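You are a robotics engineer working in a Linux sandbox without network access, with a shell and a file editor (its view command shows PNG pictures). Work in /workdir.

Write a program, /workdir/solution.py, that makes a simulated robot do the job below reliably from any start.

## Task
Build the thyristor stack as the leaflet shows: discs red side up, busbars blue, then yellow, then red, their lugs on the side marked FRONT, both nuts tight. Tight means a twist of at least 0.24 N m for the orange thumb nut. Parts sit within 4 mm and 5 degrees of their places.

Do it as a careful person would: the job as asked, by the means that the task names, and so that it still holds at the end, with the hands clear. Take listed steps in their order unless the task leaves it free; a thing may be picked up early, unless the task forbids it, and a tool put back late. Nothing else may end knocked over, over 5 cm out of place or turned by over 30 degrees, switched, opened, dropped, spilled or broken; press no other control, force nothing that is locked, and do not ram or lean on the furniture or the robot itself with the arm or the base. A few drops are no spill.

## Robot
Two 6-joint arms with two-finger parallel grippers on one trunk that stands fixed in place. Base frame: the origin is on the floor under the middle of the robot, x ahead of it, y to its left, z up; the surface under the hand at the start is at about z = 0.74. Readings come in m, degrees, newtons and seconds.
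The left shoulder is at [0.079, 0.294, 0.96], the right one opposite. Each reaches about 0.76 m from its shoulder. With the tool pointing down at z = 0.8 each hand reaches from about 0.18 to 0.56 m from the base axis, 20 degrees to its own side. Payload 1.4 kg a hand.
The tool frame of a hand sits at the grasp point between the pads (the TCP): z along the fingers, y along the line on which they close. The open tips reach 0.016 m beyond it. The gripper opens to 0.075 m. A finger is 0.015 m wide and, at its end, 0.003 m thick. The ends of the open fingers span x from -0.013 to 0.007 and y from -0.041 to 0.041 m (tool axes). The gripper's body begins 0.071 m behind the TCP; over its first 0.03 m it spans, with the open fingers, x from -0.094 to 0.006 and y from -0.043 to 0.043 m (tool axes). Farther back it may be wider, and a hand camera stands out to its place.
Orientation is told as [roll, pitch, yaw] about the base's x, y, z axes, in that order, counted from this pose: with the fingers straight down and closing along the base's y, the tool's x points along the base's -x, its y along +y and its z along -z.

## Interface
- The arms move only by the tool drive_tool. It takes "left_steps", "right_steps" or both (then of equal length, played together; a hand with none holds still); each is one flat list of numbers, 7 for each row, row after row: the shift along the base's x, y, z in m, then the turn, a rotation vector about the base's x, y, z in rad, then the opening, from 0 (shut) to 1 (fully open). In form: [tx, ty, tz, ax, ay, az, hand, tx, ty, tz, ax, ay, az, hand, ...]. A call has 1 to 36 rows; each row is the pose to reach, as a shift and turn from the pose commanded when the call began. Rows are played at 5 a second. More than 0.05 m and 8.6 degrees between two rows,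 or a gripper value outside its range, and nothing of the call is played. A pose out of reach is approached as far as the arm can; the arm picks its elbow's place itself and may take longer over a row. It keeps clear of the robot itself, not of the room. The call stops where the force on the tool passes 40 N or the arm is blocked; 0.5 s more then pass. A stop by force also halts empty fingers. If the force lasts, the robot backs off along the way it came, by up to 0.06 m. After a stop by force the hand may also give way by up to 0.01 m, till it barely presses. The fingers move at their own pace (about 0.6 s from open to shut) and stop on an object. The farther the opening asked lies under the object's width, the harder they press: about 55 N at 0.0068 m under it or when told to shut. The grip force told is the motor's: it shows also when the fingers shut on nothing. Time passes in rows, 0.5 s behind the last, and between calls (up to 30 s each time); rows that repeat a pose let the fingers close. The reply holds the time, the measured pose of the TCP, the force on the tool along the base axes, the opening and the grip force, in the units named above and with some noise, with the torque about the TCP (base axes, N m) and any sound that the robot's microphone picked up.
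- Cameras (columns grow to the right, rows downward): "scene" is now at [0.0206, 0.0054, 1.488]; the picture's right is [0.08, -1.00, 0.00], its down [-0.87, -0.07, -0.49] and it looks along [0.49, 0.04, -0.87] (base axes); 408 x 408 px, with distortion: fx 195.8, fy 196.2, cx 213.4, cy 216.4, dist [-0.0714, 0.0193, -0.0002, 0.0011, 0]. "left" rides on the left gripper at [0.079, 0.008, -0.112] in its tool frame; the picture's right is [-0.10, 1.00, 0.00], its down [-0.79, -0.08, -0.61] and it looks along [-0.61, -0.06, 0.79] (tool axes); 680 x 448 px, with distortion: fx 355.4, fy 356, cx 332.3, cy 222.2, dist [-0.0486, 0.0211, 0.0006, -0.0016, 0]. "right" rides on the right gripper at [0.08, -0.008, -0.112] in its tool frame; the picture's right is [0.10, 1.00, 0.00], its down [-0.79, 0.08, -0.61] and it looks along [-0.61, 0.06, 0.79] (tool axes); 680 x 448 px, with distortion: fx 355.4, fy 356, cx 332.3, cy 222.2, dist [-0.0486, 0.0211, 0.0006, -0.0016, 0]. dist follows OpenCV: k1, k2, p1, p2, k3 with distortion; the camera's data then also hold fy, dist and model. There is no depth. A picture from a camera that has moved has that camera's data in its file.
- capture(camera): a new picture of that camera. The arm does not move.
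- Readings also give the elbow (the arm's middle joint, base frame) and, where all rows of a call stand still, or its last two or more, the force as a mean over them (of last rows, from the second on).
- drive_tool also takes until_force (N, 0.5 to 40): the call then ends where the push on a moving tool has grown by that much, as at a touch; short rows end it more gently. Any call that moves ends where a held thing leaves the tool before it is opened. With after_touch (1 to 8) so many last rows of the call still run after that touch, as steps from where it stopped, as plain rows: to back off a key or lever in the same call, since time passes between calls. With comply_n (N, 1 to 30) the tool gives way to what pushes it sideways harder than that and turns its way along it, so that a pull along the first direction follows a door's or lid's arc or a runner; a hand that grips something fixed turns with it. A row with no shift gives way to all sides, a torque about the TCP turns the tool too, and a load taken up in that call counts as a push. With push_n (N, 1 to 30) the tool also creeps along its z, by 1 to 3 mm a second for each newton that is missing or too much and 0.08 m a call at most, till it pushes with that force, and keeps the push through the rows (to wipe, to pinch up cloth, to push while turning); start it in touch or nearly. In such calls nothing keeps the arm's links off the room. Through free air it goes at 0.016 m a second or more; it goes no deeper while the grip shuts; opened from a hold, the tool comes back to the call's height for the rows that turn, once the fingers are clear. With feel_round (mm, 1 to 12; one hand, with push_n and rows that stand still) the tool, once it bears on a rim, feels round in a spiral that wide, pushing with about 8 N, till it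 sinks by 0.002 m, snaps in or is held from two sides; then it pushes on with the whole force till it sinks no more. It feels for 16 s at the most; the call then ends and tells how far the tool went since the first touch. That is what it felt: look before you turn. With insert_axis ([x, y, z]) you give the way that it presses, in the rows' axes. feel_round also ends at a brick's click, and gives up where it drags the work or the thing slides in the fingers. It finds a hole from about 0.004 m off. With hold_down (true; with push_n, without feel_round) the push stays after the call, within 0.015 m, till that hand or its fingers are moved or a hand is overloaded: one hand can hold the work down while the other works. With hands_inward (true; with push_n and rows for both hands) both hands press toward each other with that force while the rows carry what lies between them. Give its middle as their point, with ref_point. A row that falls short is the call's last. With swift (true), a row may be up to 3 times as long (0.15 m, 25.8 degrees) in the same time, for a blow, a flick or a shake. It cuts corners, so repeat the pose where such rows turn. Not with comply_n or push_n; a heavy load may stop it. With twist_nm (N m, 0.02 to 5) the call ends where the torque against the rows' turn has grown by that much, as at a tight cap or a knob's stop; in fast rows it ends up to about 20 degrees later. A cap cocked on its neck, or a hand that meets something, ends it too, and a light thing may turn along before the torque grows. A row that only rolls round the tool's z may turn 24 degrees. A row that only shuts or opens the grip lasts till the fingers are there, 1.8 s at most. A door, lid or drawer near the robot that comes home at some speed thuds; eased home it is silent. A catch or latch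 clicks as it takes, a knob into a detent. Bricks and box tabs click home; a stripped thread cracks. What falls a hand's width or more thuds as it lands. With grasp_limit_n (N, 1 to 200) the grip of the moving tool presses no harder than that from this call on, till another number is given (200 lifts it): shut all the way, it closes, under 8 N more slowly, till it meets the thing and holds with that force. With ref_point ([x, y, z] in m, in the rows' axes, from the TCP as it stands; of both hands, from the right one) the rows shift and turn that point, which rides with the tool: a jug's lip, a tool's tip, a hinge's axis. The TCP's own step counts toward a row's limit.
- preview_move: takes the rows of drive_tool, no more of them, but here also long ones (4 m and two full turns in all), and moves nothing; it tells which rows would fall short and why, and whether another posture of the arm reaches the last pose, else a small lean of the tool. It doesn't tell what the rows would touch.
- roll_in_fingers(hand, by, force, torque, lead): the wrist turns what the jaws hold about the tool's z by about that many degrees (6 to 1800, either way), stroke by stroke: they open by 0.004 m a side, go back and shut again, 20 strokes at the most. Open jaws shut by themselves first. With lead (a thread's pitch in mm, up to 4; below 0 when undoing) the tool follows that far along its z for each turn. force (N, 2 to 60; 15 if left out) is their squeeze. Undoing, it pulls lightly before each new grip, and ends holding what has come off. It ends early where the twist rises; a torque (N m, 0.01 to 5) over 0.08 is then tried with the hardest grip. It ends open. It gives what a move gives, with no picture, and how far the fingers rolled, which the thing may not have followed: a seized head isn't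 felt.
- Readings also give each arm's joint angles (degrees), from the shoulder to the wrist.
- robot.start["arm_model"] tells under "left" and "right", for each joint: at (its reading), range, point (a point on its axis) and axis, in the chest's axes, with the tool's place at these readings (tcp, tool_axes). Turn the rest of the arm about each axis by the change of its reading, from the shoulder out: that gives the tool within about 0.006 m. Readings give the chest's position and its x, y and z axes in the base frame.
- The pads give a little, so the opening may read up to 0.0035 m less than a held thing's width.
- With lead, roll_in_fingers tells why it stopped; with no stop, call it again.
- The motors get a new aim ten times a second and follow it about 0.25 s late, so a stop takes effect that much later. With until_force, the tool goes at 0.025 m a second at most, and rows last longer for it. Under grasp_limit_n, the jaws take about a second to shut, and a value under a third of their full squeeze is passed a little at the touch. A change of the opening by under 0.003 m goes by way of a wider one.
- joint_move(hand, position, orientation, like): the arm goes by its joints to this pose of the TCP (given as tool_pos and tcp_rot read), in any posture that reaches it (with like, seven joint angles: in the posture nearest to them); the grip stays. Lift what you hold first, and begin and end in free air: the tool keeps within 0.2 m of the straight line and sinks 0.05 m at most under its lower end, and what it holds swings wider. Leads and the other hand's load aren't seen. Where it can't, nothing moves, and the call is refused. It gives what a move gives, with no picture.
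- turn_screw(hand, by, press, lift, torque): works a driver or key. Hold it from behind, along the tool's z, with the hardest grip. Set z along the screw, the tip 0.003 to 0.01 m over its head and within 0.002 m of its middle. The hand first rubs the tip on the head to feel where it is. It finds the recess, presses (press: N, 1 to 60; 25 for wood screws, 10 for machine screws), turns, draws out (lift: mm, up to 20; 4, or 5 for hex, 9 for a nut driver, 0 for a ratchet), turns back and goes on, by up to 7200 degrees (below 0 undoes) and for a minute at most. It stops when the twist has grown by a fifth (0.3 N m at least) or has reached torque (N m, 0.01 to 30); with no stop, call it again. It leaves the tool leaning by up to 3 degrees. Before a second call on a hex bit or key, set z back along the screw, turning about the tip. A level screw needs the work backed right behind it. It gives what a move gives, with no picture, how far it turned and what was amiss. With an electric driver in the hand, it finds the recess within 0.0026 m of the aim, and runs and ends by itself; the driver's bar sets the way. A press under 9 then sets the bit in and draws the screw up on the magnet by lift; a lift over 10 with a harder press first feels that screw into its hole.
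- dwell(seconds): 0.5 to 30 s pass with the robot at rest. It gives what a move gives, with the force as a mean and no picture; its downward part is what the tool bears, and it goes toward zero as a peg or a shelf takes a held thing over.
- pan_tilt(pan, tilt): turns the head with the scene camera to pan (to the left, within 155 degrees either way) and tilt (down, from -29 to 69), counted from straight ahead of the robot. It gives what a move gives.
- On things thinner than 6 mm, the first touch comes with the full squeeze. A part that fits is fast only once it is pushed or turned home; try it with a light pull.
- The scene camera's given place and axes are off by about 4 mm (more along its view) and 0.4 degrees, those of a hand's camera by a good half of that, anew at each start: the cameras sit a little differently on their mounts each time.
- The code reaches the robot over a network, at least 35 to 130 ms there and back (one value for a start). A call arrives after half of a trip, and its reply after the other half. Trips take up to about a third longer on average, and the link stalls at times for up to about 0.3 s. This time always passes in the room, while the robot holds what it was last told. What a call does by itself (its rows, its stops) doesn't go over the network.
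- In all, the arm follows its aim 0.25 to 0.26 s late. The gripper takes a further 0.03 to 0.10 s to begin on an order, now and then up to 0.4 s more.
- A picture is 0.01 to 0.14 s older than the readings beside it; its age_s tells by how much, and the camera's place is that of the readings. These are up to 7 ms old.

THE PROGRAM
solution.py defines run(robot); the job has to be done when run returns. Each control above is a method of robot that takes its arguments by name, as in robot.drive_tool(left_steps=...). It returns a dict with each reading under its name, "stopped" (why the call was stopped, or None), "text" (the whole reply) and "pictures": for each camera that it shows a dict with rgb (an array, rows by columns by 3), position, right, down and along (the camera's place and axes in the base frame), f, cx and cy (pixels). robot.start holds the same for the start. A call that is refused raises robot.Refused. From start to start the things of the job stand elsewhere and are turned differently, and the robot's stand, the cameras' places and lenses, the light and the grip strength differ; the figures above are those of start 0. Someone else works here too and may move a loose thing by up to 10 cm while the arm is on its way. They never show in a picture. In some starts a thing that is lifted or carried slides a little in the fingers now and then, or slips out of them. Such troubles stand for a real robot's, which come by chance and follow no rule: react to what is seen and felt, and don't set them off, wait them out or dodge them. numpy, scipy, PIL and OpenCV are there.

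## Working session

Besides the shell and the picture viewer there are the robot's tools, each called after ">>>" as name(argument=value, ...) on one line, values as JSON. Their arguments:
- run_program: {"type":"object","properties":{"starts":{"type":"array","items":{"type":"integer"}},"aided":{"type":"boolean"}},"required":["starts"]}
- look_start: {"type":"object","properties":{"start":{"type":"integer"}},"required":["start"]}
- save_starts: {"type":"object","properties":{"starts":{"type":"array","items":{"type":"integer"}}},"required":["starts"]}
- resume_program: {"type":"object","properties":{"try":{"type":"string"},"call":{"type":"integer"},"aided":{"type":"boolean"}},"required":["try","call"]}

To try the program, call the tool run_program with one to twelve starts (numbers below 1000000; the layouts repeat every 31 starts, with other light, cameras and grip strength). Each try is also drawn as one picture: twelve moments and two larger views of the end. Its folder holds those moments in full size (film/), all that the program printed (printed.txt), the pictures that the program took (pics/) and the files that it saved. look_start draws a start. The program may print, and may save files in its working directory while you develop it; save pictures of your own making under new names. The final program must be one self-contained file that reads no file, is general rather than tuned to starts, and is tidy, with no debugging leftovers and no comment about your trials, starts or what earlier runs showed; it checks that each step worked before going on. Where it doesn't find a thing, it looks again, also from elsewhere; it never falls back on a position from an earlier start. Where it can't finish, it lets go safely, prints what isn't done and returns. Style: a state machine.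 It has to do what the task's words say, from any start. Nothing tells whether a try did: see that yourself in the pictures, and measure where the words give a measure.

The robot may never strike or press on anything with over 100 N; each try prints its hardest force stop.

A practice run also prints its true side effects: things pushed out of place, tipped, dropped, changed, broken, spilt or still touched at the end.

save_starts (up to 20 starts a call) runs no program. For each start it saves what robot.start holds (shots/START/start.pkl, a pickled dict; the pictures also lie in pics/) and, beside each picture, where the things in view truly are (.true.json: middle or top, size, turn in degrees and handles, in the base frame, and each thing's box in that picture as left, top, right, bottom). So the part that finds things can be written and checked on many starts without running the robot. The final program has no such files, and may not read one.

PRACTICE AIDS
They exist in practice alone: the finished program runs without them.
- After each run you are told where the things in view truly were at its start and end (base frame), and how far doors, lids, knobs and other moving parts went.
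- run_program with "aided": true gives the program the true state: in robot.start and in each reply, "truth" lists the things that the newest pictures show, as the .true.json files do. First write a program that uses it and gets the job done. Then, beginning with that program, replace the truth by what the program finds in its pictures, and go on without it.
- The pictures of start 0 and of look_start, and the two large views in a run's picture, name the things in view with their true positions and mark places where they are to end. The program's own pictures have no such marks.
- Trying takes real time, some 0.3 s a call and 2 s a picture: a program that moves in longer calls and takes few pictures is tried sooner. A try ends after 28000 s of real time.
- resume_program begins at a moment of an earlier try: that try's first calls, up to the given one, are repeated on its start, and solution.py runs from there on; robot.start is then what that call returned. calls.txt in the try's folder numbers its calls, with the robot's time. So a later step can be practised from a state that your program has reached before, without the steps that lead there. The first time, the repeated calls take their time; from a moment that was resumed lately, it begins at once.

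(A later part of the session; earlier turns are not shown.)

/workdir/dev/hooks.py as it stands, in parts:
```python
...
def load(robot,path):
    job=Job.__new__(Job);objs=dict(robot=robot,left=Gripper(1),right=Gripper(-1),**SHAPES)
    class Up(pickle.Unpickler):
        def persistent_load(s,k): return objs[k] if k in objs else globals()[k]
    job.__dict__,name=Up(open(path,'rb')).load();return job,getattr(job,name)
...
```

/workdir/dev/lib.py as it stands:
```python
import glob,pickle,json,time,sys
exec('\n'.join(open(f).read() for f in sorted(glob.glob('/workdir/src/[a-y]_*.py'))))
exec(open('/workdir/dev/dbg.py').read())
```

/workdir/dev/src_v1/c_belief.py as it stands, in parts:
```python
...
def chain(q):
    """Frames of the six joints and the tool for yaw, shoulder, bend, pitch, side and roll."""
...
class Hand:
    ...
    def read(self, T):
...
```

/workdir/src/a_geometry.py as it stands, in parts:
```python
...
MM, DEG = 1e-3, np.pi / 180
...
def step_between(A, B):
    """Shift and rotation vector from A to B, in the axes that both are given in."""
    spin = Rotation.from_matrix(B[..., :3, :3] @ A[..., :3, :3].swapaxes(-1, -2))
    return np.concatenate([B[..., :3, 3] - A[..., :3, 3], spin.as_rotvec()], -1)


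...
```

View /workdir/runs/017_start0/film.png

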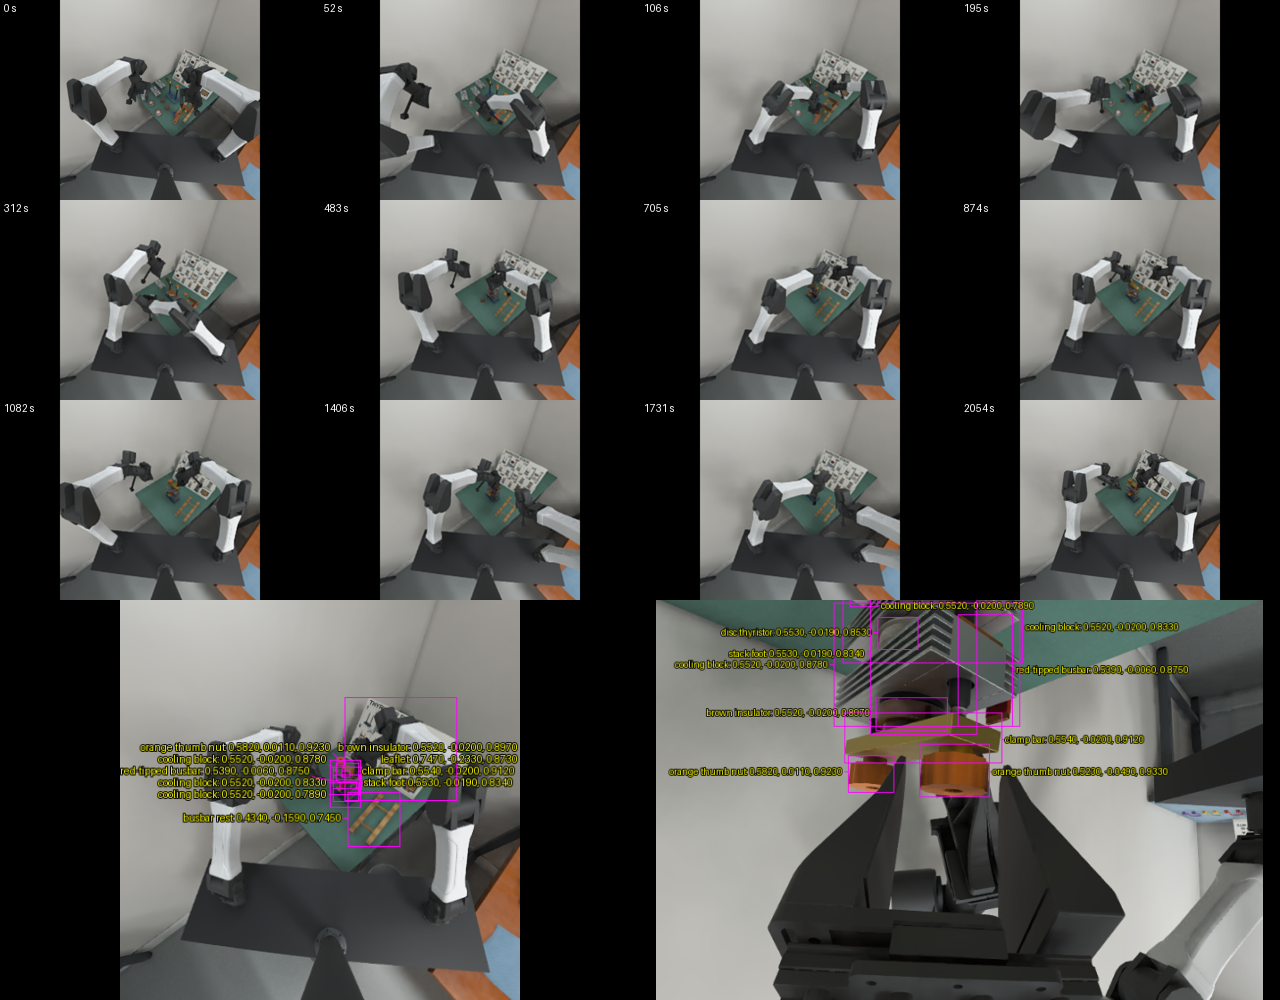

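```bash
cd /workdir; cut -c1-200 runs/017_start0/log.txt | sed -n 200,420p | grep -v "RUN_DOWN"
```

```text
#358  look r seen 3 innov 0.8  | thum 0.93/40/4 true-est [ 1.46 -6.54 -0.14] tilt 0 z 0.74 yaw 118.0
#362  look r seen 2 innov 0.7  | thum 0.96/28/1 true-est [ 2.58 -6.66 -0.74] tilt 0 z 0.777 yaw 118.0 inhand [ 0.09 -0.25 -1.62 -0.43 -0.22  0.01]
#362 SET_ASIDE 767s 
#368  look r seen 3 innov 0.4  | thum 0.93/40/0 true-est [ 0.34 -6.26 -0.1 ] tilt 0 z 0.74 yaw 117.0
#368 CHOOSE 779s 
#368 FETCH 781s thumb nut right cost 2.6 lean 44 at [ 0.  0. 11.] w31 from [-37. 152.]/41 to [-10. 164.]/36
#370  look r seen 2 innov 0.9  | thum 0.93/40/0 true-est [ 0.51 -6.3  -0.09] tilt 0 z 0.74 yaw 117.0
#379  look r seen 2 innov 0.5  | thum 0.88/26/3 true-est [ 1.37 -6.5   0.13] tilt 0 z 0.781 yaw 118.0 inhand [-0.63  1.72  2.69  0.03 -0.05  0.01]
#379 SET_ASIDE 794s 
#385  look r seen 3 innov 1.2  | thum 0.88/40/1 true-est [ 0.85 -7.11 -0.08] tilt 0 z 0.74 yaw 113.0
#385 CHOOSE 803s 
#385 HAUL 804s clamp bar left cost 30.4 from [-170.  107.]/-14 to [-179.   30.]/-92 joints [-24.45  85.63  15.77  10.63  -8.91  26.06]
#389  look l seen 2 innov 0.9  | clam 0.96/71/2 true-est [ 1.25 -6.46  0.36] tilt 0
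#394  look l seen 3 innov 1.3  | clam 0.93/61/5 true-est [ 1.32 -6.53  0.37] tilt 0
#402  look l seen 7 innov 1.2 insu!0.59/22/0 | clam 0.86/71/13 true-est [ 2.68 -6.95  0.49] tilt 0
#402 CHOOSE 835s 
#402 FETCH 836s clamp bar left cost 13.1 lean 48 at [0. 0. 7.] w30 from [-209.   18.]/-66 to [   4. -131.]/-4
#404  look l seen 1 innov 2.6  | clam 0.91/57/8 true-est [ 2.31 -6.03  0.51] tilt 0
#406  look l seen 1 innov 1.3  | clam 0.88/58/4 true-est [ 2.33 -6.19  0.56] tilt 0
#412  look l seen 1 innov 0.0  | clam 0.88/41/0 true-est [ 3.49 -6.74 -0.86] tilt 0 inhand [-1.19  0.05  0.72 -0.06  0.02 -0.01]
#412 SET_ASIDE 849s 
#418  look l seen 8 innov 0.4 insu!0.49/41/0 disc!0.62/37/2 | clam 0.91/53/1 true-est [ 1.29 -5.09  0.07] tilt 0
#418 CHOOSE 861s 
#418 FETCH 861s clamp bar right cost 3.5 lean 40 at [ 0. -0.  7.] w30 from [   4. -133.]/-4 to STACK tilt 0 z 167
#421  look r seen 9 innov 0.9 insu!0.50/28/6 | clam 0.87/55/2 true-est [ 1.47 -5.29  0.15] tilt 0
#427  look r seen 9 innov 1.0 insu!0.52/29/0 | clam 0.81/48/1 true-est [ 1.69 -5.08  0.1 ] tilt 1 inhand [-0.15 -0.17 -1.39 -0.06 -0.25 -0.26]
#427 BRING 876s 
#429 LOWER 882s 
#430  look l seen 12 innov 0.2  | clam 0.81/58/2 true-est [ 1.65 -6.58  0.38] tilt 1 inhand [ 0.37 -0.1  -0.99  0.11 -0.83 -0.25]
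#431  look r seen 3 innov 0.9  | clam 0.81/48/1 true-est [ 2.43 -5.79 -0.13] tilt 1 inhand [ 0.05 -0.05 -1.07  0.09 -0.57 -0.25]
#433  look l seen 12 innov 0.1  | clam 0.88/58/1 true-est [ 1.77 -6.22 -0.07] tilt 1 inhand [ 0.33 -0.03 -1.13  0.11 -0.8  -0.25]
#434  look r seen 5 innov 0.3  | clam 0.79/48/1 true-est [ 2.15 -5.94 -0.4 ] tilt 1 inhand [ 0.16 -0.03 -1.06  0.07 -0.59 -0.28]
#439 CHECK 895s 
#440  look r seen 3 innov 0.1  | clam 0.73/45/0 true-est [ 1.05 -5.69 -0.74] tilt 0
#441  look l seen 12 innov 0.1 disc!0.63/41/12 | clam 0.66/58/1 true-est [ 1.16 -5.65 -0.67] tilt 0
#441 CHOOSE 898s 
#441 FETCH 898s thumb nut right cost 8.0 lean 48 at [ 0.  0. 11.] w31 from [ 58. 115.]/40 to STACK tilt 0 z 188
#443  look r seen 6 innov 1.2  | thum 1.00/40/1 true-est [ 1.29 -5.34  0.03] tilt 0 z 0.74 yaw 67.0
#449  look r seen 5 innov 0.3  | thum 0.72/18/0 true-est [ 0.83 -6.01 -0.68] tilt 0 z 0.78 yaw 67.0 inhand [-0.09  0.98  0.33 -0.11 -0.12 -0.02]
#449 BRING 908s 
#451 THREAD 916s 
#452  look l seen 10 innov 1.1  | thum 0.68/22/2 true-est [ 2.75 -4.72 -1.32] tilt 0 z 0.948 yaw 125.0 inhand [ 0.07  0.54  0.69  0.03 -0.06 -0.05]
#453  look r seen 2 innov 0.7  | thum 0.84/19/0 true-est [ 2.58 -5.67 -0.19] tilt 0 z 0.948 yaw 125.0 inhand [ 0.02  0.46  0.42 -0.19 -0.13 -0.03]
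#456  look l seen 10 innov 0.1  | thum 0.78/23/1 true-est [ 1.29 -5.68 -0.96] tilt 0 z 0.936 yaw 125.0 inhand [-0.02  0.47  0.16 -0.27 -0.13 -0.01]
#457  look r seen 3 innov 0.4  | thum 0.84/19/0 true-est [ 1.34 -5.68 -0.56] tilt 0 z 0.936 yaw 125.0 inhand [-0.11  0.72  0.31 -0.15 -0.14  0.01]
#465 CHOOSE 948s 
#465 REACH_NUT 948s 
#468  look r seen 9 innov 1.0  | thum 1.00/28/0 true-est [ 1.52 -5.95 -1.11] tilt 0 z 0.922 yaw 55.0
#469  look l seen 2 innov 0.9  | thum 0.95/40/0 true-est [ 1.38 -6.14 -1.07] tilt 0 z 0.922 yaw 55.0
#474  twist 10 z 182.7 None lag [ 0.68  2.11 -1.04  0.44  0.    0.73] F [-5.4, 1.3, -0.9] T [0.01, 0.05, 0.03] op 31.2/11N
#478  twist 10 z 182.4 None lag [ 0.98  1.22 -1.71  0.32 -0.06  0.43] F [1.0, -0.8, -0.4] T [0.06, 0.27, 0.09] op 31.5/13N
#482  twist 10 z 182.0 None lag [ 1.31  1.32 -0.49  0.29  0.11  0.38] F [-8.4, 2.3, -0.4] T [0.1, -0.14, 0.05] op 31.0/9N
#483  look r seen 9 innov 0.2  | thum 0.83/12/0 true-est [ 1.26 -6.38 -1.1 ] tilt 0 z 0.921 yaw 123.0
#487  twist 10 z 181.7 None lag [ 0.96  1.31 -0.47  0.23 -0.15  0.56] F [0.6, -0.3, 0.8] T [0.05, 0.2, 0.09] op 30.6/11N
#491  twist 10 z 181.4 None lag [ 1.09  1.2  -0.86  0.4   0.01  0.6 ] F [-1.7, 0.9, 0.1] T [0.01, 0.1, 0.04] op 31.0/13N
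#495  twist 10 z 181.0 None lag [ 0.53  0.69 -1.14  0.51 -0.04  0.2 ] F [2.9, -0.4, -0.1] T [-0.02, 0.0, 0.04] op 31.7/9N
#496  look r seen 9 innov 0.1  | thum 1.00/12/0 true-est [ 1.23 -6.47 -1.1 ] tilt 0 z 0.92 yaw -169.0
#500  twist 10 z 180.7 None lag [ 0.9   0.6   0.28  0.3  -0.08  0.14] F [-2.9, 0.3, 0.4] T [-0.1, -0.04, 0.05] op 31.2/8N
#504  twist 10 z 180.4 None lag [ 0.51  0.82  0.07  0.13 -0.22  0.58] F [4.6, -1.9, 0.1] T [0.0, 0.12, 0.03] op 30.6/8N
#508  twist 10 z 180.0 None lag [ 0.95  1.43 -0.81  0.21 -0.1   0.43] F [-6.5, 1.1, -0.3] T [0.07, -0.06, 0.02] op 31.0/8N
#509  look r seen 8 innov 0.2 cool!0.51/72/0 | thum 0.92/12/0 true-est [ 1.17 -6.44 -1.11] tilt 0 z 0.919 yaw -102.0
#513  twist 10 z 179.7 None lag [ 1.    1.25 -0.4   0.19 -0.04  0.42] F [-4.0, 0.5, -0.1] T [-0.07, 0.0, 0.05] op 31.2/12N
#517  twist 10 z 179.4 None lag [ 0.84  1.11 -1.69  0.6  -0.08  0.4 ] F [-6.0, 1.2, -0.6] T [-0.01, -0.04, 0.05] op 31.2/11N
#521  twist 10 z 179.0 None lag [ 0.92  1.04 -0.83  0.28  0.04  0.35] F [-6.4, 1.8, 0.0] T [-0.04, -0.04, 0.1] op 30.6/12N
#522  look r seen 7 innov 0.1 cool!0.56/72/0 | thum 0.91/11/0 true-est [ 1.2  -6.42 -1.1 ] tilt 0 z 0.918 yaw -35.0
#526  twist 10 z 178.7 None lag [-0.3  -0.7  -1.52  0.48  0.02  0.45] F [-8.0, 1.6, 0.1] T [-0.07, 0.06, 0.05] op 31.2/10N
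#530  twist 10 z 178.4 None lag [ 1.12  1.53 -0.97  0.4  -0.06  0.33] F [-5.0, 1.2, -0.4] T [0.05, 0.04, 0.12] op 31.5/7N
#534  twist 10 z 178.0 None lag [ 0.83  1.42 -0.74  0.46  0.13  0.49] F [-6.0, 2.2, 0.5] T [0.05, 0.08, 0.04] op 31.0/12N
#535  look r seen 8 innov 0.1 cool!0.56/72/0 | thum 0.75/12/0 true-est [ 1.16 -6.46 -1.06] tilt 0 z 0.917 yaw 32.0
#539  twist 10 z 177.7 None lag [ 0.53  1.19 -1.69  0.39 -0.07  0.1 ] F [-8.8, 1.9, -0.7] T [-0.09, -0.08, 0.04] op 30.6/11N
#543  twist 10 z 177.3 None lag [ 0.51  0.87 -0.45  0.49 -0.04  0.39] F [3.5, -0.7, -0.1] T [-0.02, 0.18, -0.02] op 31.2/10N
#548  twist 10 z 177.0 None lag [ 0.73  2.28 -2.01  0.59 -0.03  0.4 ] F [-6.9, 2.0, 0.1] T [0.03, 0.11, 0.07] op 31.7/8N
#549  look r seen 9 innov 0.1  | thum 1.00/12/0 true-est [ 1.14 -6.43 -1.03] tilt 0 z 0.916 yaw 100.0
#553  twist 10 z 176.6 None lag [ 1.19  1.99 -0.77  0.47  0.12  0.27] F [-7.6, 1.3, -0.1] T [0.01, -0.24, 0.11] op 30.8/13N
#557  twist 10 z 176.3 None lag [-0.57  0.09  1.11  0.22 -0.17  0.09] F [4.1, -0.6, 1.2] T [-0.09, 0.1, -0.02] op 30.6/9N
#561  twist 10 z 175.9 None lag [ 0.37  0.67 -1.19  0.59  0.03  0.33] F [1.6, 0.0, 0.1] T [-0.01, 0.21, 0.05] op 31.0/14N
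#561 TIGHTEN 1310s 
#565  twist 35 z 175.9 None lag [ 0.52  0.57  1.13 -0.12 -0.3   0.69] F [0.9, -0.4, 1.3] T [-0.13, -0.03, 0.01] op 30.8/33N
#569  twist 10 z 175.6 None lag [ 0.68  2.26 -0.29  0.72 -0.13  0.38] F [5.0, -1.2, -0.1] T [0.04, 0.13, 0.06] op 31.5/8N
#569 TIGHTEN 1352s 
#573  twist 35 z 175.9 None lag [-0.18  0.57  0.74  0.05 -0.35  0.44] F [1.5, -0.5, 0.8] T [-0.02, 0.04, 0.02] op 30.8/32N
#577  twist 10 z 175.6 None lag [ 0.22  0.98 -0.07  0.42 -0.12  0.49] F [-6.2, 1.7, -0.1] T [-0.05, 0.02, 0.08] op 31.5/9N
#577 TIGHTEN 1393s 
#581  twist 35 z 175.9 None lag [-1.   -0.84  1.53 -0.06 -0.32  0.37] F [4.5, -4.1, 0.1] T [0.04, 0.16, 0.02] op 30.4/31N
#585  twist 10 z 175.6 None lag [ 0.22  0.71  0.34  0.2  -0.05  0.32] F [-5.8, 1.2, 1.1] T [0.0, 0.06, 0.06] op 30.8/11N
#585 TIGHTEN 1441s 
#589  twist 35 z 175.9 None lag [ 0.63  0.56  0.91 -0.07 -0.31  0.87] F [0.4, -0.3, -0.5] T [-0.12, -0.21, 0.06] op 30.1/32N
#593  twist 10 z 175.6 None lag [ 0.16  0.86 -0.19  0.6  -0.03  0.41] F [-6.6, 2.5, 0.1] T [-0.08, 0.01, 0.06] op 30.4/12N
#593 TIGHTEN 1482s 
#597  twist 35 z 175.9 None lag [ 0.15  1.15  0.18  0.23 -0.27  0.88] F [-0.4, -0.2, 1.0] T [-0.22, -0.05, 0.06] op 30.6/32N
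#601  twist 10 z 175.6 None lag [ 0.84  1.88 -1.38  0.61 -0.08  0.59] F [6.7, -1.2, -0.1] T [0.1, 0.07, 0.09] op 30.8/11N
#601 TIGHTEN 1540s 
#605  twist 35 z 175.9 None lag [ 0.14  0.86  0.39  0.15 -0.35  0.9 ] F [0.0, -0.4, 0.5] T [-0.2, -0.04, 0.07] op 30.8/32N
#609  twist 10 z 175.6 None lag [-0.01  1.77 -0.71  0.59  0.52  0.58] F [-6.2, 2.2, 0.6] T [0.05, 0.03, 0.14] op 30.6/11N
#609 TIGHTEN 1604s 
#611   STOP stopped in row 36 (left hand): the torque grew by the amount asked; the commanded pose is now the measured one
#613  twist 35 z 175.9 26.1 lag [0. 0. 0. 0. 0. 0.] F [0.6, -0.4, -0.3] T [0.07, -0.01, -0.01] op 29.9/30N
#615   STOP stopped in row 3 (left hand): the torque grew by the amount asked; the commanded pose is now the measured one
#617  twist 35 z 175.9 0.2 lag [0. 0. 0. 0. 0. 0.] F [-0.4, -0.5, 0.0] T [0.28, 0.0, 0.07] op 30.4/32N
#619  look r seen 6 innov 1.4 cool!0.64/67/0 disc!0.65/37/1 insu!0.65/65/0 | thum 0.93/28/30 true-est [ 2.01 -5.87 -2.7 ] tilt 0 z 0.913 yaw 126.0
#619 CHOOSE 1658s 
#619 FETCH 1658s thumb nut right cost 6.5 lean 44 at [-0.  0. 11.] w31 from [-14. 166.]/37 to STACK tilt 0 z 188
#622  look r seen 1 innov 1.4  | thum 0.95/40/4 true-est [ 1.21 -6.47 -0.08] tilt 0 z 0.74 yaw 113.0
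#629  look r seen 1 innov 0.0  | thum 0.85/27/1 true-est [ 1.19 -6.69  0.28] tilt 0 z 0.777 yaw 113.0 inhand [-0.19  1.41 -0.41  0.76 -0.18  0.02]
#629 BRING 1678s 
#631 THREAD 1691s 
#632  look l seen 4 innov 1.6 insu!0.55/38/0 | thum 0.87/15/0 true-est [ 1.2  -7.24 -0.72] tilt 1 z 0.944 yaw -174.0 inhand [-0.19  1.36 -0.43  0.71 -0.18  0.02]
#633  look r seen 5 innov 1.3  | thum 1.00/27/1 true-est [ 2.33 -6.73 -1.69] tilt 1 z 0.944 yaw -174.0 inhand [-0.32  1.54 -0.59  0.48 -0.18  0.05]
#633 TROUBLE the stack is not seen under the part
#633 RECOVER 1695s 
#635  look r seen 4 innov 0.7  | thum 1.00/26/0 true-est [ 2.6  -5.87 -1.88] tilt 0 z 0.987 yaw -174.0 inhand [-0.34  1.67 -0.55  0.52 -0.16  0.05]
#635 BRING 1699s 
#636 THREAD 1702s 
#637  look l seen 4 innov 0.1 insu!0.62/39/1 | thum 0.80/15/0 true-est [ 1.56 -6.11 -1.76] tilt 0 z 0.943 yaw -174.0 inhand [-0.38  1.8  -0.67  0.7  -0.09  0.05]
#638  look r seen 5 innov 1.1  | thum 0.96/26/1 true-est [ 2.38 -6.44 -2.47] tilt 0 z 0.943 yaw -174.0 inhand [-0.39  1.8  -0.66  0.47 -0.11  0.05]
#638 TROUBLE the stack is not seen under the part
#638 RECOVER 1706s 
#640  look r seen 4 innov 1.0  | thum 1.00/26/0 true-est [ 2.68 -5.34 -1.45] tilt 0 z 0.986 yaw -174.0 inhand [-0.4   1.83 -0.6   0.5  -0.08  0.05]
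#641 BRING 1714s 
#643 THREAD 1719s 
#644  look l seen 5 innov 1.0  | thum 0.72/18/0 true-est [ 1.96 -5.21 -1.19] tilt 1 z 0.944 yaw -174.0 inhand [-0.44  2.1  -0.63  0.52 -0.09  0.05]
#645  look r seen 4 innov 0.2 insu!0.56/32/0 | thum 1.00/26/0 true-est [ 2.54 -6.65 -2.35] tilt 1 z 0.943 yaw -174.0 inhand [-0.43  2.01 -0.66  0.41 -0.14  0.05]
#645 TROUBLE the stack is not seen under the part
#645 RECOVER 1723s 
#647  look r seen 4 innov 0.7  | thum 1.00/26/0 true-est [ 2.95 -5.54 -1.58] tilt 0 z 0.986 yaw -174.0 inhand [-0.43  2.02 -0.64  0.42 -0.12  0.05]
#648 SET_ASIDE 1730s 
#654  look r seen 11 innov 0.9 disc!0.58/26/1 | thum 0.97/40/2 true-est [ 0.19 -5.44 -0.18] tilt 0 z 0.74 yaw 159.0
#654 CHOOSE 1746s 
#654 FETCH 1747s thumb nut left cost 7.4 lean 60 at [-0.  0. 13.] w31 from [  84. -131.]/83 to STACK tilt 0 z 188
#657  look l seen 9 innov 0.6 cool!0.77/22/1 | thum 0.97/32/2 true-est [ 0.43 -5.17 -0.07] tilt 0 z 0.74 yaw 159.0
#664  look l seen 8 innov 0.8 cool!0.66/32/6 yell!0.77/22/2 | thum 0.90/20/0 true-est [ 1.17 -5.77  0.18] tilt 0 z 0.776 yaw 158.0 inhand [ 0.87  0.08 -0.42 -0.17 -0.04 -0.  ]
#664 BRING 1767s 
#666 THREAD 1780s 
#667  look r seen 7 innov 0.5 cool!0.55/83/10 disc!0.66/47/1 insu!0.63/62/3 cool!0.63/68/8 insu!0.50/40/11 | thum 0.89/18/1 true-est [ 0.49 -5.8  -0.56] tilt 1 z 0.944 yaw -150.0 inhand [ 0.53  0.07 -
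#668  look l seen 4 innov 0.8 insu!0.60/42/0 | thum 1.00/20/0 true-est [ 1.57 -5.35 -1.37] tilt 1 z 0.944 yaw -150.0 inhand [ 0.55  0.08 -0.51 -0.06  0.14 -0.  ]
#670  look r seen 8 innov 0.1 cool!0.60/84/8 insu!0.60/52/3 cool!0.61/77/13 insu!0.52/21/0 | thum 0.89/18/0 true-est [ 0.56 -6.03 -1.43] tilt 1 z 0.937 yaw -151.0 inhand [ 0.75  0.15 -0.42 -0.04  0.37
#671  look l seen 5 innov 0.3 insu!0.53/49/16 | thum 1.00/20/0 true-est [ 1.61 -5.91 -1.45] tilt 1 z 0.937 yaw -151.0 inhand [ 0.82  0.15 -0.53  0.02  0.24 -0.01]
#684 CHOOSE 1829s 
#684 REACH_NUT 1829s 
#687  look l seen 12 innov 0.8 disc!0.58/52/2 cool!0.52/65/13 | thum 0.61/28/2 true-est [ 0.96 -6.07 -1.09] tilt 5 z 0.921 yaw 111.0
#688  look r seen 4 innov 0.7 insu!0.65/26/1 | thum 0.62/40/5 true-est [ 1.35 -6.19 -1.34] tilt 5 z 0.921 yaw 111.0
#693  twist 10 z 184.0 None lag [ 0.79 -0.55  1.78 -0.07 -0.19 -0.02] F [-4.8, -4.8, -0.1] T [0.01, -0.02, 0.03] op 31.7/6N
#697  twist 10 z 183.6 None lag [ 1.95 -0.36  0.95 -0.01 -0.31  0.02] F [-0.8, -1.5, 1.5] T [0.05, -0.01, 0.04] op 31.2/9N
#701  twist 10 z 183.3 None lag [ 1.16  0.06 -0.38 -0.13  0.05  0.15] F [-4.9, -5.2, -2.2] T [0.01, -0.01, 0.03] op 30.8/14N
#702  look l seen 12 innov 0.2 cool!0.51/69/16 disc!0.61/54/1 insu!0.44/25/0 | thum 0.76/17/1 true-est [ 1.29 -6.51 -0.39] tilt 5 z 0.921 yaw 175.0
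#706  twist 10 z 183.1 None lag [ 0.71 -0.28 -0.69 -0.24 -0.2   0.08] F [-2.6, -2.3, -0.1] T [0.03, 0.01, 0.02] op 31.0/13N
#710  twist 10 z 182.7 None lag [ 1.   -0.59  1.13 -0.01 -0.51  0.01] F [-1.9, -2.0, -0.2] T [0.03, -0.01, 0.06] op 31.7/12N
#714  twist 10 z 182.4 None lag [ 1.31 -0.2   0.89  0.06 -0.34  0.42] F [1.9, 1.3, 2.4] T [0.02, 0.0, 0.02] op 31.5/10N
#715  look l seen 11 innov 0.1 cool!0.52/65/14 disc!0.54/54/2 insu!0.44/43/14 | thum 0.28/18/1 true-est [ 1.27 -6.77  0.66] tilt 5 z 0.921 yaw -118.0
#719  twist 10 z 182.0 None lag [ 0.95  0.39  0.58 -0.04 -0.35 -0.07] F [5.2, 3.7, 0.2] T [-0.03, 0.09, 0.04] op 30.8/12N
#723  twist 10 z 181.7 None lag [ 0.06  0.3  -0.91 -0.2  -0.08  0.16] F [-3.0, -3.1, 0.0] T [0.02, 0.01, 0.01] op 31.5/9N
#727  twist 10 z 181.4 None lag [ 0.86 -0.21  0.32 -0.23 -0.17 -0.04] F [2.1, 1.7, 0.2] T [0.01, 0.03, -0.05] op 31.7/7N
#728  look l seen 11 innov 0.1 cool!0.56/61/14 disc!0.58/53/4 insu!0.44/39/14 | thum 0.17/18/0 true-est [ 1.38 -6.92  1.72] tilt 5 z 0.921 yaw -52.0
#733  twist 10 z 181.0 None lag [ 0.18  0.51 -1.06  0.07 -0.06  0.24] F [-4.1, -3.1, -3.3] T [0.06, -0.03, 0.04] op 31.0/13N
#737  twist 10 z 180.7 None lag [ 0.21 -0.1  -0.61  0.33  0.15  0.06] F [-3.2, -3.1, -0.5] T [0.02, 0.03, 0.01] op 30.8/11N
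#741  twist 10 z 180.3 None lag [ 0.88  0.61  0.24 -0.27 -0.03  0.2 ] F [5.1, 4.0, 2.4] T [0.03, 0.03, 0.0] op 31.5/9N
#742  look l seen 12 innov 0.1 cool!0.55/66/13 | thum 0.18/17/0 true-est [ 1.57 -5.69  2.78] tilt 0 z 0.923 yaw 11.0
#746  twist 10 z 180.0 None lag [ 0.23  0.19 -0.22  0.07  0.17  0.24] F [-3.4, -3.0, 0.2] T [0.05, 0.01, 0.04] op 31.5/10N
#750  twist 10 z 179.6 None lag [0.92 0.18 0.61 0.04 0.08 0.14] F [1.3, 1.2, 0.0] T [0.0, 0.07, 0.01] op 30.8/11N
#754  twist 10 z 179.3 None lag [ 0.21  0.19  0.81  0.2  -0.2   0.  ] F [-4.2, -2.8, -0.7] T [0.01, -0.01, 0.04] op 31.2/7N
#755  look l seen 12 innov 0.1 cool!0.47/81/13 insu!0.60/20/1 | thum 0.31/16/0 true-est [ 1.89 -6.15  3.82] tilt 0 z 0.923 yaw 77.0
#759  twist 10 z 178.9 None lag [ 0.56  0.49  1.07  0.05 -0.14  0.13] F [-6.6, -4.4, -0.2] T [0.07, 0.0, 0.04] op 31.2/14N
#763  twist 10 z 178.6 None lag [ 1.17  0.69  0.27 -0.06 -0.19 -0.03] F [-5.0, -4.1, 0.3] T [0.03, -0.01, 0.03] op 31.5/10N
#767  twist 10 z 178.3 None lag [ 1.66  0.58  0.43  0.29 -0.65 -0.09] F [-3.8, -3.9, -1.9] T [0.02, -0.03, 0.04] op 31.7/7N
#768  look l seen 12 innov 0.4 cool!0.43/102/12 insu!0.51/43/20 | thum 0.24/17/0 true-est [ 0.39 -6.1   4.86] tilt 4 z 0.922 yaw 157.0
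#772  twist 10 z 177.9 None lag [ 2.08  0.78  0.56 -0.05 -0.4  -0.26] F [-3.8, -3.8, -2.8] T [0.06, 0.0, 0.06] op 31.7/10N
#776  twist 10 z 177.6 None lag [ 2.79  0.56  1.04  0.47 -0.62 -0.15] F [-2.4, -3.0, -0.6] T [0.03, -0.04, 0.04] op 31.7/8N
#780  twist 10 z 177.2 None lag [ 3.88  0.65  0.96  0.24 -0.75  0.03] F [-4.3, -3.3, -1.8] T [-0.01, 0.01, 0.0] op 31.7/7N
#781  look l seen 12 innov 0.5 cool!0.41/83/8 insu!0.50/26/1 | thum 0.25/16/0 true-est [-0.44 -4.65  5.9 ] tilt 5 z 0.922 yaw -114.0
#782 TROUBLE the fingers missed the nut
#782 RECOVER 2281s 
#787 CHOOSE 2291s 
#787 REACH_NUT 2291s 
#790  look r seen 9 innov 1.1 cool!0.63/62/7 disc!0.51/37/16 | thum 0.94/32/13 true-est [ 0.25 -4.11 -1.  ] tilt 5 z 0.921 yaw -117.0
#791  look l seen 5 innov 0.2  | thum 0.78/32/6 true-est [ 0.51 -4.57 -0.99] tilt 5 z 0.921 yaw -117.0
#796  twist 10 z 183.9 None lag [ 1.02  1.76 -1.02  0.52 -0.06  0.61] F [-4.5, 2.2, 1.2] T [0.01, -0.09, 0.08] op 31.2/14N
#800  twist 10 z 183.7 None lag [ 1.41  1.26  1.39  0.4  -0.27  0.64] F [-3.0, 2.0, 0.3] T [0.0, -0.05, 0.03] op 31.7/8N
#804  twist 10 z 183.5 None lag [ 1.5   1.27  1.01  0.43 -0.58  0.55] F [-2.3, 0.3, 0.4] T [0.01, -0.03, 0.03] op 31.5/13N
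#805  look r seen 11 innov 0.5  | thum 0.67/18/1 true-est [ 0.17 -5.37 -0.49] tilt 5 z 0.922 yaw 55.0
#809  twist 10 z 183.4 None lag [ 1.54  0.93  1.88  0.34 -0.58  0.56] F [-2.1, 0.7, 0.3] T [-0.01, -0.04, 0.06] op 31.7/7N
#813  twist 10 z 183.1 None lag [ 1.15  0.74  2.2   0.29 -0.48  0.3 ] F [-3.0, 1.8, -0.2] T [-0.01, -0.04, 0.06] op 31.5/10N
#817  twist 10 z 182.9 None lag [ 1.27  1.23  0.8   0.45 -0.34  0.62] F [-2.6, 1.9, 0.0] T [-0.02, 0.02, 0.06] op 31.7/8N
#818  look r seen 11 innov 0.2 disc!0.55/33/16 | thum 0.37/19/1 true-est [ 1.18 -6.33  0.13] tilt 4 z 0.922 yaw -132.0
#822  twist 10 z 182.7 None lag [ 0.9  -0.01  2.2   0.12 -0.32  0.39] F [-3.6, 2.4, -0.3] T [-0.04, -0.03, 0.04] op 31.2/10N
#826  twist 10 z 182.5 None lag [ 0.98  1.5   1.55  0.15 -0.63  0.4 ] F [-5.6, 2.6, 0.6] T [0.0, -0.05, 0.04] op 30.8/10N
#830  twist 10 z 182.3 None lag [ 0.71  0.7   0.54  0.26 -0.39  0.26] F [-4.5, 2.8, 0.1] T [-0.04, -0.04, 0.02] op 30.6/14N
#831  look r seen 11 innov 0.4 disc!0.55/31/16 | thum 0.28/18/0 true-est [ 1.44 -6.25  0.76] tilt 5 z 0.921 yaw 39.0
#835  twist 10 z 182.1 None lag [ 1.55  0.96  1.26  0.16 -0.62  0.62] F [-3.7, 1.6, 0.1] T [0.02, -0.05, 0.07] op 31.0/8N
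#839  twist 10 z 181.9 None lag [ 1.95  1.19  0.98 -0.02 -0.45  0.49] F [-4.7, 2.3, -1.2] T [0.03, -0.05, 0.02] op 31.0/10N
#843  twist 10 z 181.6 None lag [ 1.57  1.49  1.2   0.05 -0.37  0.31] F [-4.9, 2.6, -0.2] T [0.04, -0.04, 0.06] op 31.2/7N
#844  look r seen 11 innov 0.2 disc!0.60/20/0 | thum 0.11/18/0 true-est [ 1.66 -6.37  1.39] tilt 5 z 0.921 yaw -146.0
#848  twist 10 z 181.4 None lag [ 1.13  0.98  2.51  0.02 -0.5   0.6 ] F [-1.8, 0.7, 0.0] T [0.0, -0.05, 0.04] op 31.0/9N
#852  twist 10 z 181.2 None lag [ 1.34  0.21  1.61 -0.03 -0.4   0.34] F [-2.6, 1.5, 0.0] T [-0.04, 0.02, 0.06] op 31.2/12N
#856  twist 10 z 181.0 None lag [ 1.61  0.33  2.75 -0.23 -0.69  0.18] F [-4.3, 1.8, 0.6] T [0.01, -0.05, 0.07] op 31.5/6N
#857  look r seen 11 innov 0.3 disc!0.71/21/1 | thum 0.17/18/0 true-est [ 1.77 -6.44  2.02] tilt 6 z 0.921 yaw 32.0
```

```bash
cd /workdir; cat > /tmp/t.py <<'E'
exec(open('/workdir/dev/lib.py').read())
P=pickle.load(open(f'/workdir/runs/{sys.argv[1]}/plays.pkl','rb'))
np.set_printoptions(precision=1)
for p in P:
    if any(int(a)<=p['n']<=int(b) for a,b in (s.split('-') for s in sys.argv[2:])):
        A,B=chain(p['aim'])[6],chain(p['q'])[6]
        print(p['n'],p['side'][0],p['rows'],p['held'],'z aim %.1f'%(A[2,3]*1e3),'lag',step_between(A,B)*U,'F',p['force'],'op %.1f'%(p['op']*1e3),'q',p['q']/DEG,'trim',p['trim']/DEG)
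E
cp /tmp/t.py dev/plays.py; python3 dev/plays.py 017_start0 455-466 669-685; sed -n '675,686p' runs/017_start0/calls.txt | cut -c1-200
```

```text
455 r 1 thumb nut z aim -6.6 lag [ 0.9 -0.1 -2.4 -0.2 -0.   0.1] F [0.  0.  0.2] op 30.8 q [ 24.7  52.2  30.2  45.2  27.2 -28.6] trim [ 0.1  0.1  0.1 -0.2  0.  -0.2]
458 r 1 thumb nut z aim -11.1 lag [ 0.1 -0.1 -0.2 -0.1  0.1  0.1] F [0.  0.  0.2] op 30.8 q [ 24.7  51.9  31.1  44.5  27.4 -28.6] trim [ 0.1 -0.1  0.1 -0.1  0.1 -0. ]
459 r 6 thumb nut z aim -26.1 lag [-0.3 -0.3  2.9  0.1  0.   0.1] F [0.  0.  0.2] op 30.8 q [ 24.7  51.1  35.4  40.8  27.5 -28.5] trim [ 0.1 -0.1  0.1 -0.1  0.1 -0. ]
460 r 4 thumb nut z aim -26.1 lag [-0.2 -0.3  2.4  0.3 -0.1 -0.1] F [ 0.   0.  -0.7] op 30.8 q [ 24.6  50.8  36.3  40.1  27.4 -28.3] trim [ 0.1 -0.1  0.1 -0.1  0.1 -0. ]
461 r 12 thumb nut z aim -21.1 lag [-0.3 -0.2 -0.8  0.   0.   0.4] F [ 0.   0.  -0.7] op 31.5 q [ 37.6  53.4  31.   44.8 -31.7  32.3] trim [ 0.1 -0.1  0.1 -0.1  0.1 -0. ]
462 r 6 thumb nut z aim -21.1 lag [ 0.3  0.   0.2  0.  -0.2 -0.1] F [0.  0.  1.8] op 30.8 q [ 37.7  53.8  30.   45.4 -32.2  32.8] trim [ 0.1 -0.1  0.1 -0.1  0.1 -0. ]
463 r 5 thumb nut z aim -21.1 lag [-0.1  0.  -0.2 -0.  -0.1 -0.3] F [0. 0. 0.] op 30.8 q [ 37.8  54.   29.7  45.8 -32.3  33. ] trim [ 0.1 -0.1  0.1 -0.1  0.1 -0. ]
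464 r 5 None z aim -21.1 lag [-0.3 -0.5 -1.7 -0.2  0.  -0.2] F [0. 0. 0.] op 37.8 q [ 37.7  53.9  30.1  45.6 -32.3  32.9] trim [ 0.1 -0.1  0.1 -0.1  0.1 -0. ]
465 r 5 None z aim -7.7 lag [ 0.4  1.1 -1.1  0.3 -0.1  0.2] F [0. 0. 0.] op 37.8 q [ 40.6  45.1  42.6  42.9 -33.5  35.4] trim [ 0.1 -0.1  0.1 -0.1  0.1 -0. ]
466 r 15 None z aim -46.4 lag [-1.1  1.1  0.7  0.1  0.1 -0. ] F [0. 0. 0.] op 0.0 q [  4.2  51.9  42.3  36.4  46.2 -47.7] trim [ 0.1 -0.1  0.1 -0.1  0.1 -0. ]
669 l 2 thumb nut z aim 1.4 lag [-0.3 -0.4 -1.6  0.3  0.2  0. ] F [0.  0.  0.2] op 30.4 q [-49.2  42.8  51.   31.8  49.  -39.6] trim [ 0.   0.2  0.3 -0.5  0.2 -0. ]
672 l 2 thumb nut z aim -3.9 lag [ 0.6  0.1 -1.2  0.3  0.2 -0.1] F [0.  0.  0.2] op 30.4 q [-49.1  42.9  52.   30.7  49.  -39.6] trim [ 0.   0.2  0.3 -0.5  0.2 -0. ]
673 l 1 thumb nut z aim -3.8 lag [-0.2 -1.2 -3.7 -0.  -0.  -0.1] F [0.  0.  0.2] op 30.1 q [-49.3  42.8  52.9  29.7  49.1 -39.8] trim [ 0.   0.   0.5 -0.6  0.3 -0.2]
674 l 1 thumb nut z aim -3.8 lag [-0.4  0.7 -4.3  0.2  0.2 -0. ] F [0.  0.  0.2] op 30.4 q [-49.1  42.6  53.1  29.8  49.  -39.7] trim [ 0.1 -0.2  0.4 -0.4  0.3 -0.1]
675 l 1 thumb nut z aim -3.8 lag [-0.6 -0.5  2.4 -0.2 -0.1  0. ] F [0.  0.  0.2] op 30.4 q [-49.2  42.3  52.4  30.5  49.1 -39.9] trim [ 0.  -0.4  0.2 -0.3  0.3 -0.1]
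676 l 1 thumb nut z aim -3.8 lag [ 0.8  0.5  2.5 -0.1 -0.2 -0.1] F [0.  0.  0.2] op 30.4 q [-49.1  42.2  52.6  30.   49.  -39.4] trim [ 0.1 -0.2  0.2 -0.4  0.3 -0. ]
677 l 1 thumb nut z aim -3.8 lag [-0.2  0.8  0.5  0.1  0.  -0.1] F [0.  0.  0.2] op 30.4 q [-49.1  42.3  52.8  30.2  49.  -39.5] trim [ 0.  -0.1  0.3 -0.3  0.3 -0.2]
678 l 6 thumb nut z aim -18.5 lag [ 0.7 -0.3  4.  -0.4 -0.4 -0. ] F [0.  0.  0.2] op 30.4 q [-49.1  42.5  55.2  26.8  49.1 -39.6] trim [ 0.  -0.1  0.3 -0.3  0.3 -0.2]
679 l 4 thumb nut z aim -18.5 lag [ 0.8  0.   3.5 -0.3 -0.7  0.1] F [ 0.   0.  -0.7] op 30.4 q [-49.2  42.5  55.5  26.4  49.4 -39.5] trim [ 0.  -0.1  0.3 -0.3  0.3 -0.2]
680 l 15 thumb nut z aim -20.7 lag [ 2.   1.2  0.7  0.4 -0.5  0.2] F [ 0.   0.  -0.7] op 30.8 q [-26.   46.4  47.7  34.9 -48.9  43.7] trim [ 0.  -0.1  0.3 -0.3  0.3 -0.2]
681 l 6 thumb nut z aim -20.7 lag [ 1.2 -0.8  3.2 -0.2 -0.4 -0.2] F [0.  0.  1.8] op 30.4 q [-26.1  46.4  47.5  34.8 -49.5  43.5] trim [ 0.  -0.1  0.3 -0.3  0.3 -0.2]
682 l 5 thumb nut z aim -20.7 lag [ 0.8  0.2  1.3  0.2 -0.  -0.1] F [0. 0. 0.] op 30.4 q [-26.   46.7  47.3  35.4 -49.4  43.6] trim [ 0.  -0.1  0.3 -0.3  0.3 -0.2]
683 l 5 None z aim -20.7 lag [ 1.   0.1  0.8  0.2 -0.1 -0.1] F [0. 0. 0.] op 38.3 q [-26.1  46.7  47.3  35.2 -49.3  43.7] trim [ 0.  -0.1  0.3 -0.3  0.3 -0.2]
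684 l 5 None z aim 19.3 lag [ 1.5  0.8 -2.4  0.3  0.1  0. ] F [0. 0. 0.] op 38.3 q [-26.   46.8  38.6  44.  -49.3  43.6] trim [ 0.  -0.1  0.3 -0.3  0.3 -0.2]
685 l 10 None z aim -75.3 lag [-1.7  0.1 -0.5  0.4  0.2  0.1] F [0. 0. 0.] op 0.0 q [ -5.1  18.3 105.1  -4.7 -23.5  14.6] trim [ 0.  -0.1  0.3 -0.3  0.3 -0.2]
675 1137.4 s drive_tool
676 1138.2 s drive_tool
677 1138.9 s drive_tool
678 1140.7 s drive_tool
679 1142.1 s drive_tool
680 1145.7 s drive_tool
681 1147.5 s drive_tool
682 1149.0 s drive_tool
683 1150.8 s drive_tool
684 1152.4 s drive_tool
685 1155.4 s drive_tool
686 1158.0 s drive_tool
```

```bash
cd /workdir; cut -c1-220 runs/017_start22/log.txt | sed -n 1,90p
```

```text
#0 SURVEY 3s 
#3 SEARCH 8s 
#5  found disc  true-est [-6.67 15.26  0.  ] tilt 0
#5  found cooling block  true-est [-22.9   10.62   0.98] tilt 0
#5  found insulator  true-est [-23.05  20.08  -0.01] tilt 0
#5  found insulator  true-est [-20.1   16.    -0.01] tilt 0
#5  found clamp bar  true-est [-30.68  10.81   0.01] tilt 0
#5  found thumb nut  true-est [28.42 12.59  0.  ] tilt 0 z 0.74 yaw -126.0
#5  found blue busbar  true-est [-19.04  26.16  -3.93] tilt 11
#5  found yellow busbar  true-est [-26.05  26.47  -1.96] tilt 0
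#5  found red busbar  true-est [-26.91  30.22  -5.59] tilt 0
#5  found busbar rest  true-est [-24.71  22.84  -0.01] tilt 0
#5  look l seen 10 innov 20.3 cool!0.15/113/0 cool!0.15/113/0 
#5  room mat [-692.8   135.43] [-134.23 1138.27] leaflet [-413.64  683.4   740.  ] 14 lost ['foot', 'disc', 'cooling block', 'cooling block', 'thumb nut'] unseen 105
#5 SEARCH 14s 
#7  found foot  true-est [-13.63   8.05   0.51] tilt 0
#7  found thumb nut  true-est [-14.7    7.62   0.01] tilt 0 z 0.74 yaw -126.0
#7  look l seen 11 innov 6.6  
#7  room mat [-276.19 -251.7 ] [274.95 747.08] leaflet [ -0.98 293.97   0.15] 14 lost ['disc', 'cooling block', 'cooling block'] unseen 71
#7 SEARCH 20s 
#10  found disc  true-est [-11.1   12.83   0.01] tilt 0
#10  look r seen 11 innov 16.0 cool!0.11/113/2 cool!0.11/113/2 
#10  room mat [-276.97 -253.81] [280.56 748.47] leaflet [ -0.64 294.64  -0.22] 13 lost ['cooling block', 'cooling block'] unseen 52
#10 SEARCH 28s 
#13  look r seen 10 innov 5.2 blue!0.77/22/3 cool!0.19/68/17 cool!0.19/68/17 
#13  room mat [-281.27 -261.25] [283.56 745.09] leaflet [ -1.3  287.3   -5.59] 13 lost ['cooling block', 'cooling block'] unseen 41
#13 SEARCH 35s 
#16  found cooling block  true-est [-10.48  12.91   1.1 ] tilt 0
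#16  found cooling block  true-est [-8.72 12.89  1.13] tilt 0
#16  look l seen 14 innov 1.3  
#16  room mat [-277.06 -248.12] [275.2  751.42] leaflet [ -3.39 296.19   1.47] 14 lost [] unseen 25
#16 SEARCH 44s 
#16 READ_FOOT 44s 
#18  look l seen 9 innov 1.7  
#18  lettered True shown 0.98 [22.93 43.41 58.19]
#18 CHOOSE 50s 
#18 FETCH 53s insulator left cost 12.2 lean 20 at [ 0. -0.  7.] w42 from [ -49. -114.]/41 to [ -60. -136.]/42
#20  look l seen 8 innov 1.3  | insu 0.85/60/1 true-est [-10.33  12.06  -0.09] tilt 0
#25  look l seen 8 innov 1.1  | insu 0.88/43/2 true-est [-9.56 10.2   0.34] tilt 1 inhand [ 0.64  2.14 -1.69  1.08 -0.26 -0.04]
#25 SET_ASIDE 68s 
#31  look l seen 9 innov 0.9  | insu 0.90/60/1 true-est [-9.85 12.22 -0.15] tilt 0
#31 CHOOSE 81s 
#31 FETCH 83s insulator left cost 9.7 lean 61 at [ 0. -0. 12.] w42 from [ -60. -135.]/42 to STACK tilt 0 z 19
#33  look l seen 12 innov 0.6 cool!0.42/79/14 | insu 0.59/41/0 true-est [-9.72 12.06 -0.11] tilt 0
#40  look l seen 11 innov 0.9  | insu 0.68/41/1 true-est [-9.67 11.1  -0.77] tilt 1 inhand [-0.21 -0.03 -2.13 -0.21  0.17  0.07]
#40 BRING 100s 
#43 LOWER 110s 
#44  look r seen 12 innov 6.0 busb!0.61/46/8 | insu 0.61/28/3 true-est [-7.26 10.34 -1.44] tilt 0 inhand [-0.86 -1.06 -1.76 -0.46  0.34  0.09]
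#45  look l seen 8 innov 1.3  | insu 0.64/36/5 true-est [-7.08  9.36 -0.46] tilt 0 inhand [-0.52 -0.99 -2.19 -1.28  0.58  0.  ]
#47  look r seen 12 innov 0.4 busb!0.61/46/2 | insu 0.55/33/3 true-est [-7.41  9.9  -0.64] tilt 1 inhand [-0.84 -1.51 -1.73 -1.04  0.37  0.02]
#48  look l seen 9 innov 0.6  | insu 0.64/36/4 true-est [-7.13  9.6  -0.36] tilt 1 inhand [-0.6  -1.23 -2.24 -1.36  0.61 -0.02]
#52  wiggle 2.5 [ 0.81  1.77  1.66  0.22 -0.03 -0.16] -> [ 0.27  2.57  1.76  0.45 -0.07  0.19]
#54 CHECK 134s 
#55  look l seen 9 innov 2.2  | insu 0.69/51/0 true-est [-6.4  10.8   0.06] tilt 0
#56  look r seen 13 innov 0.3  | insu 0.73/44/2 true-est [-1.14  9.62  0.59] tilt 0
#56 TROUBLE the insulator does not sit in its place
#56 RECOVER 138s 
#60 CHOOSE 148s 
#60 FETCH 152s insulator left cost 2.1 lean 40 at [ 0. -0.  8.] w42 from [ 25. -82.]/39 to [ 29. -79.]/34
#62  look l seen 11 innov 1.0 thum!0.60/35/1 | insu 0.75/61/2 true-est [-8.23 10.18 -0.31] tilt 0
#68  look l seen 11 innov 1.3  | insu 0.75/51/0 true-est [-7.45  9.65 -0.21] tilt 0 inhand [-0.12 -0.11 -0.78 -0.6   0.34  0.01]
#68 SET_ASIDE 167s 
#74  look l seen 11 innov 1.3  | insu 0.74/61/2 true-est [-6.78 10.56 -0.09] tilt 0
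#74 CHOOSE 176s 
#74 FETCH 179s insulator left cost 2.4 lean 40 at [ 0. -0.  8.] w42 from [ 30. -76.]/34 to [ 34. -75.]/33
#76  look l seen 12 innov 1.3  | insu 0.80/60/4 true-est [-6.92 10.6  -0.07] tilt 0
#81  look l seen 10 innov 1.0  | insu 0.67/52/1 true-est [-7.17 10.44 -0.71] tilt 0 inhand [-0.4  -1.14 -1.56 -1.43  0.69 -0.02]
#81 SET_ASIDE 189s 
#87  look l seen 11 innov 0.9  | insu 0.82/61/2 true-est [-7.97 11.21 -0.11] tilt 0
#87 CHOOSE 197s 
#87 FETCH 200s insulator left cost 2.3 lean 28 at [0. 0. 7.] w42 from [ 33. -73.]/33 to [ 25. -74.]/32
#89  look l seen 11 innov 1.0  | insu 0.73/60/2 true-est [-7.89 11.17 -0.12] tilt 0
#95  look l seen 11 innov 0.8  | insu 0.67/46/0 true-est [-7.5  11.26 -0.57] tilt 0 inhand [-0.08  0.1  -0.46 -0.03  0.45 -0.  ]
#95 SET_ASIDE 213s 
#102  look l seen 11 innov 1.0  | insu 0.75/61/1 true-est [-7.5  11.54 -0.14] tilt 0
#102 CHOOSE 226s 
#102 FETCH 230s insulator left cost 2.2 lean 28 at [0. 0. 7.] w42 from [ 25. -73.]/32 to [ 39. -86.]/46
#105  look l seen 11 innov 1.8  | insu 0.73/60/2 true-est [-7.64 11.45 -0.13] tilt 0
#111  look l seen 11 innov 1.0  | insu 0.70/50/2 true-est [-8.12  9.74  0.16] tilt 0 inhand [ 1.03  1.95  0.47  1.01  0.05 -0.02]
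#111 SET_ASIDE 244s 
#117  look l seen 11 innov 0.4 busb!0.58/84/8 | insu 0.80/61/0 true-est [-8.04 11.54 -0.05] tilt 0
#117 CHOOSE 254s 
#117 FETCH 257s insulator left cost 1.9 lean 28 at [0. 0. 7.] w42 from [ 39. -85.]/46 to [ 38. -86.]/50
#119  look l seen 12 innov 0.6  | insu 0.83/60/1 true-est [-8.02 11.48 -0.08] tilt 0
#124  look l seen 11 innov 0.5  | insu 0.67/48/1 true-est [-8.12 10.19 -0.55] tilt 0 inhand [ 0.66  0.82 -1.27  0.13  0.07 -0.05]
#124 SET_ASIDE 270s 
#130  look l seen 12 innov 0.8  | insu 0.89/61/1 true-est [-8.66 10.97 -0.07] tilt 0
#130 CHOOSE 282s 
#130 FETCH 286s insulator left cost 2.0 lean 28 at [0. 0. 7.] w42 from [ 37. -84.]/50 to [ 33. -86.]/49
#132  look l seen 12 innov 1.4  | insu 0.83/60/5 true-est [-8.49 11.06 -0.1 ] tilt 0
```

```bash
cd /workdir; cat dev/mont.py dev/crop.py; rm -f m.png; python3 - <<'E'
import cv2,numpy as np
ims=[cv2.imread(f'/workdir/runs/017_start22/dbg_{n:03d}.jpg') for n in (47,55,56,62)]
cv2.imwrite('/workdir/m.png',cv2.resize(np.vstack([np.hstack(ims[:2]),np.hstack(ims[2:])]),None,fx=.72,fy=.72,interpolation=cv2.INTER_AREA))
E
```

```text
import sys,cv2,numpy as np,os
# mont.py out cols scale files...
out,cols,sc=sys.argv[1],int(sys.argv[2]),float(sys.argv[3])
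ims=[]
for f in sys.argv[4:]:
    im=cv2.imread(f)
    if 'scene' not in f and 'film' not in f and 'dbg' not in f: im=im[::-1,::-1].copy()
    im=cv2.resize(im,None,fx=sc,fy=sc,interpolation=cv2.INTER_CUBIC if sc>1 else cv2.INTER_AREA)
    cv2.putText(im,os.path.basename(f)[:-4],(5,15),0,.5,(0,255,255),1)
    ims.append(im)
H=max(i.shape[0] for i in ims);W=max(i.shape[1] for i in ims)
ims=[cv2.copyMakeBorder(i,0,H-i.shape[0],0,W-i.shape[1],0) for i in ims]
while len(ims)%cols: ims.append(ims[0]*0)
cv2.imwrite(out,np.vstack([np.hstack(ims[i:i+cols]) for i in range(0,len(ims),cols)]))
import sys,cv2,numpy as np
# crop.py out scale (file x0 y0 x1 y1)...   coordinates in the turned picture
out,sc=sys.argv[1],float(sys.argv[2]);a=sys.argv[3:]
ims=[]
for i in range(0,len(a),5):
    im=cv2.imread(a[i])
    if 'scene' not in a[i] and 'dbg' not in a[i]: im=im[::-1,::-1]
    x0,y0,x1,y1=map(int,a[i+1:i+5])
    ims.append(cv2.resize(im[y0:y1,x0:x1],None,fx=sc,fy=sc,interpolation=cv2.INTER_CUBIC))
H=max(i.shape[0] for i in ims)
cv2.imwrite(out,np.hstack([cv2.copyMakeBorder(i,0,H-i.shape[0],0,4,0) for i in ims]))
```

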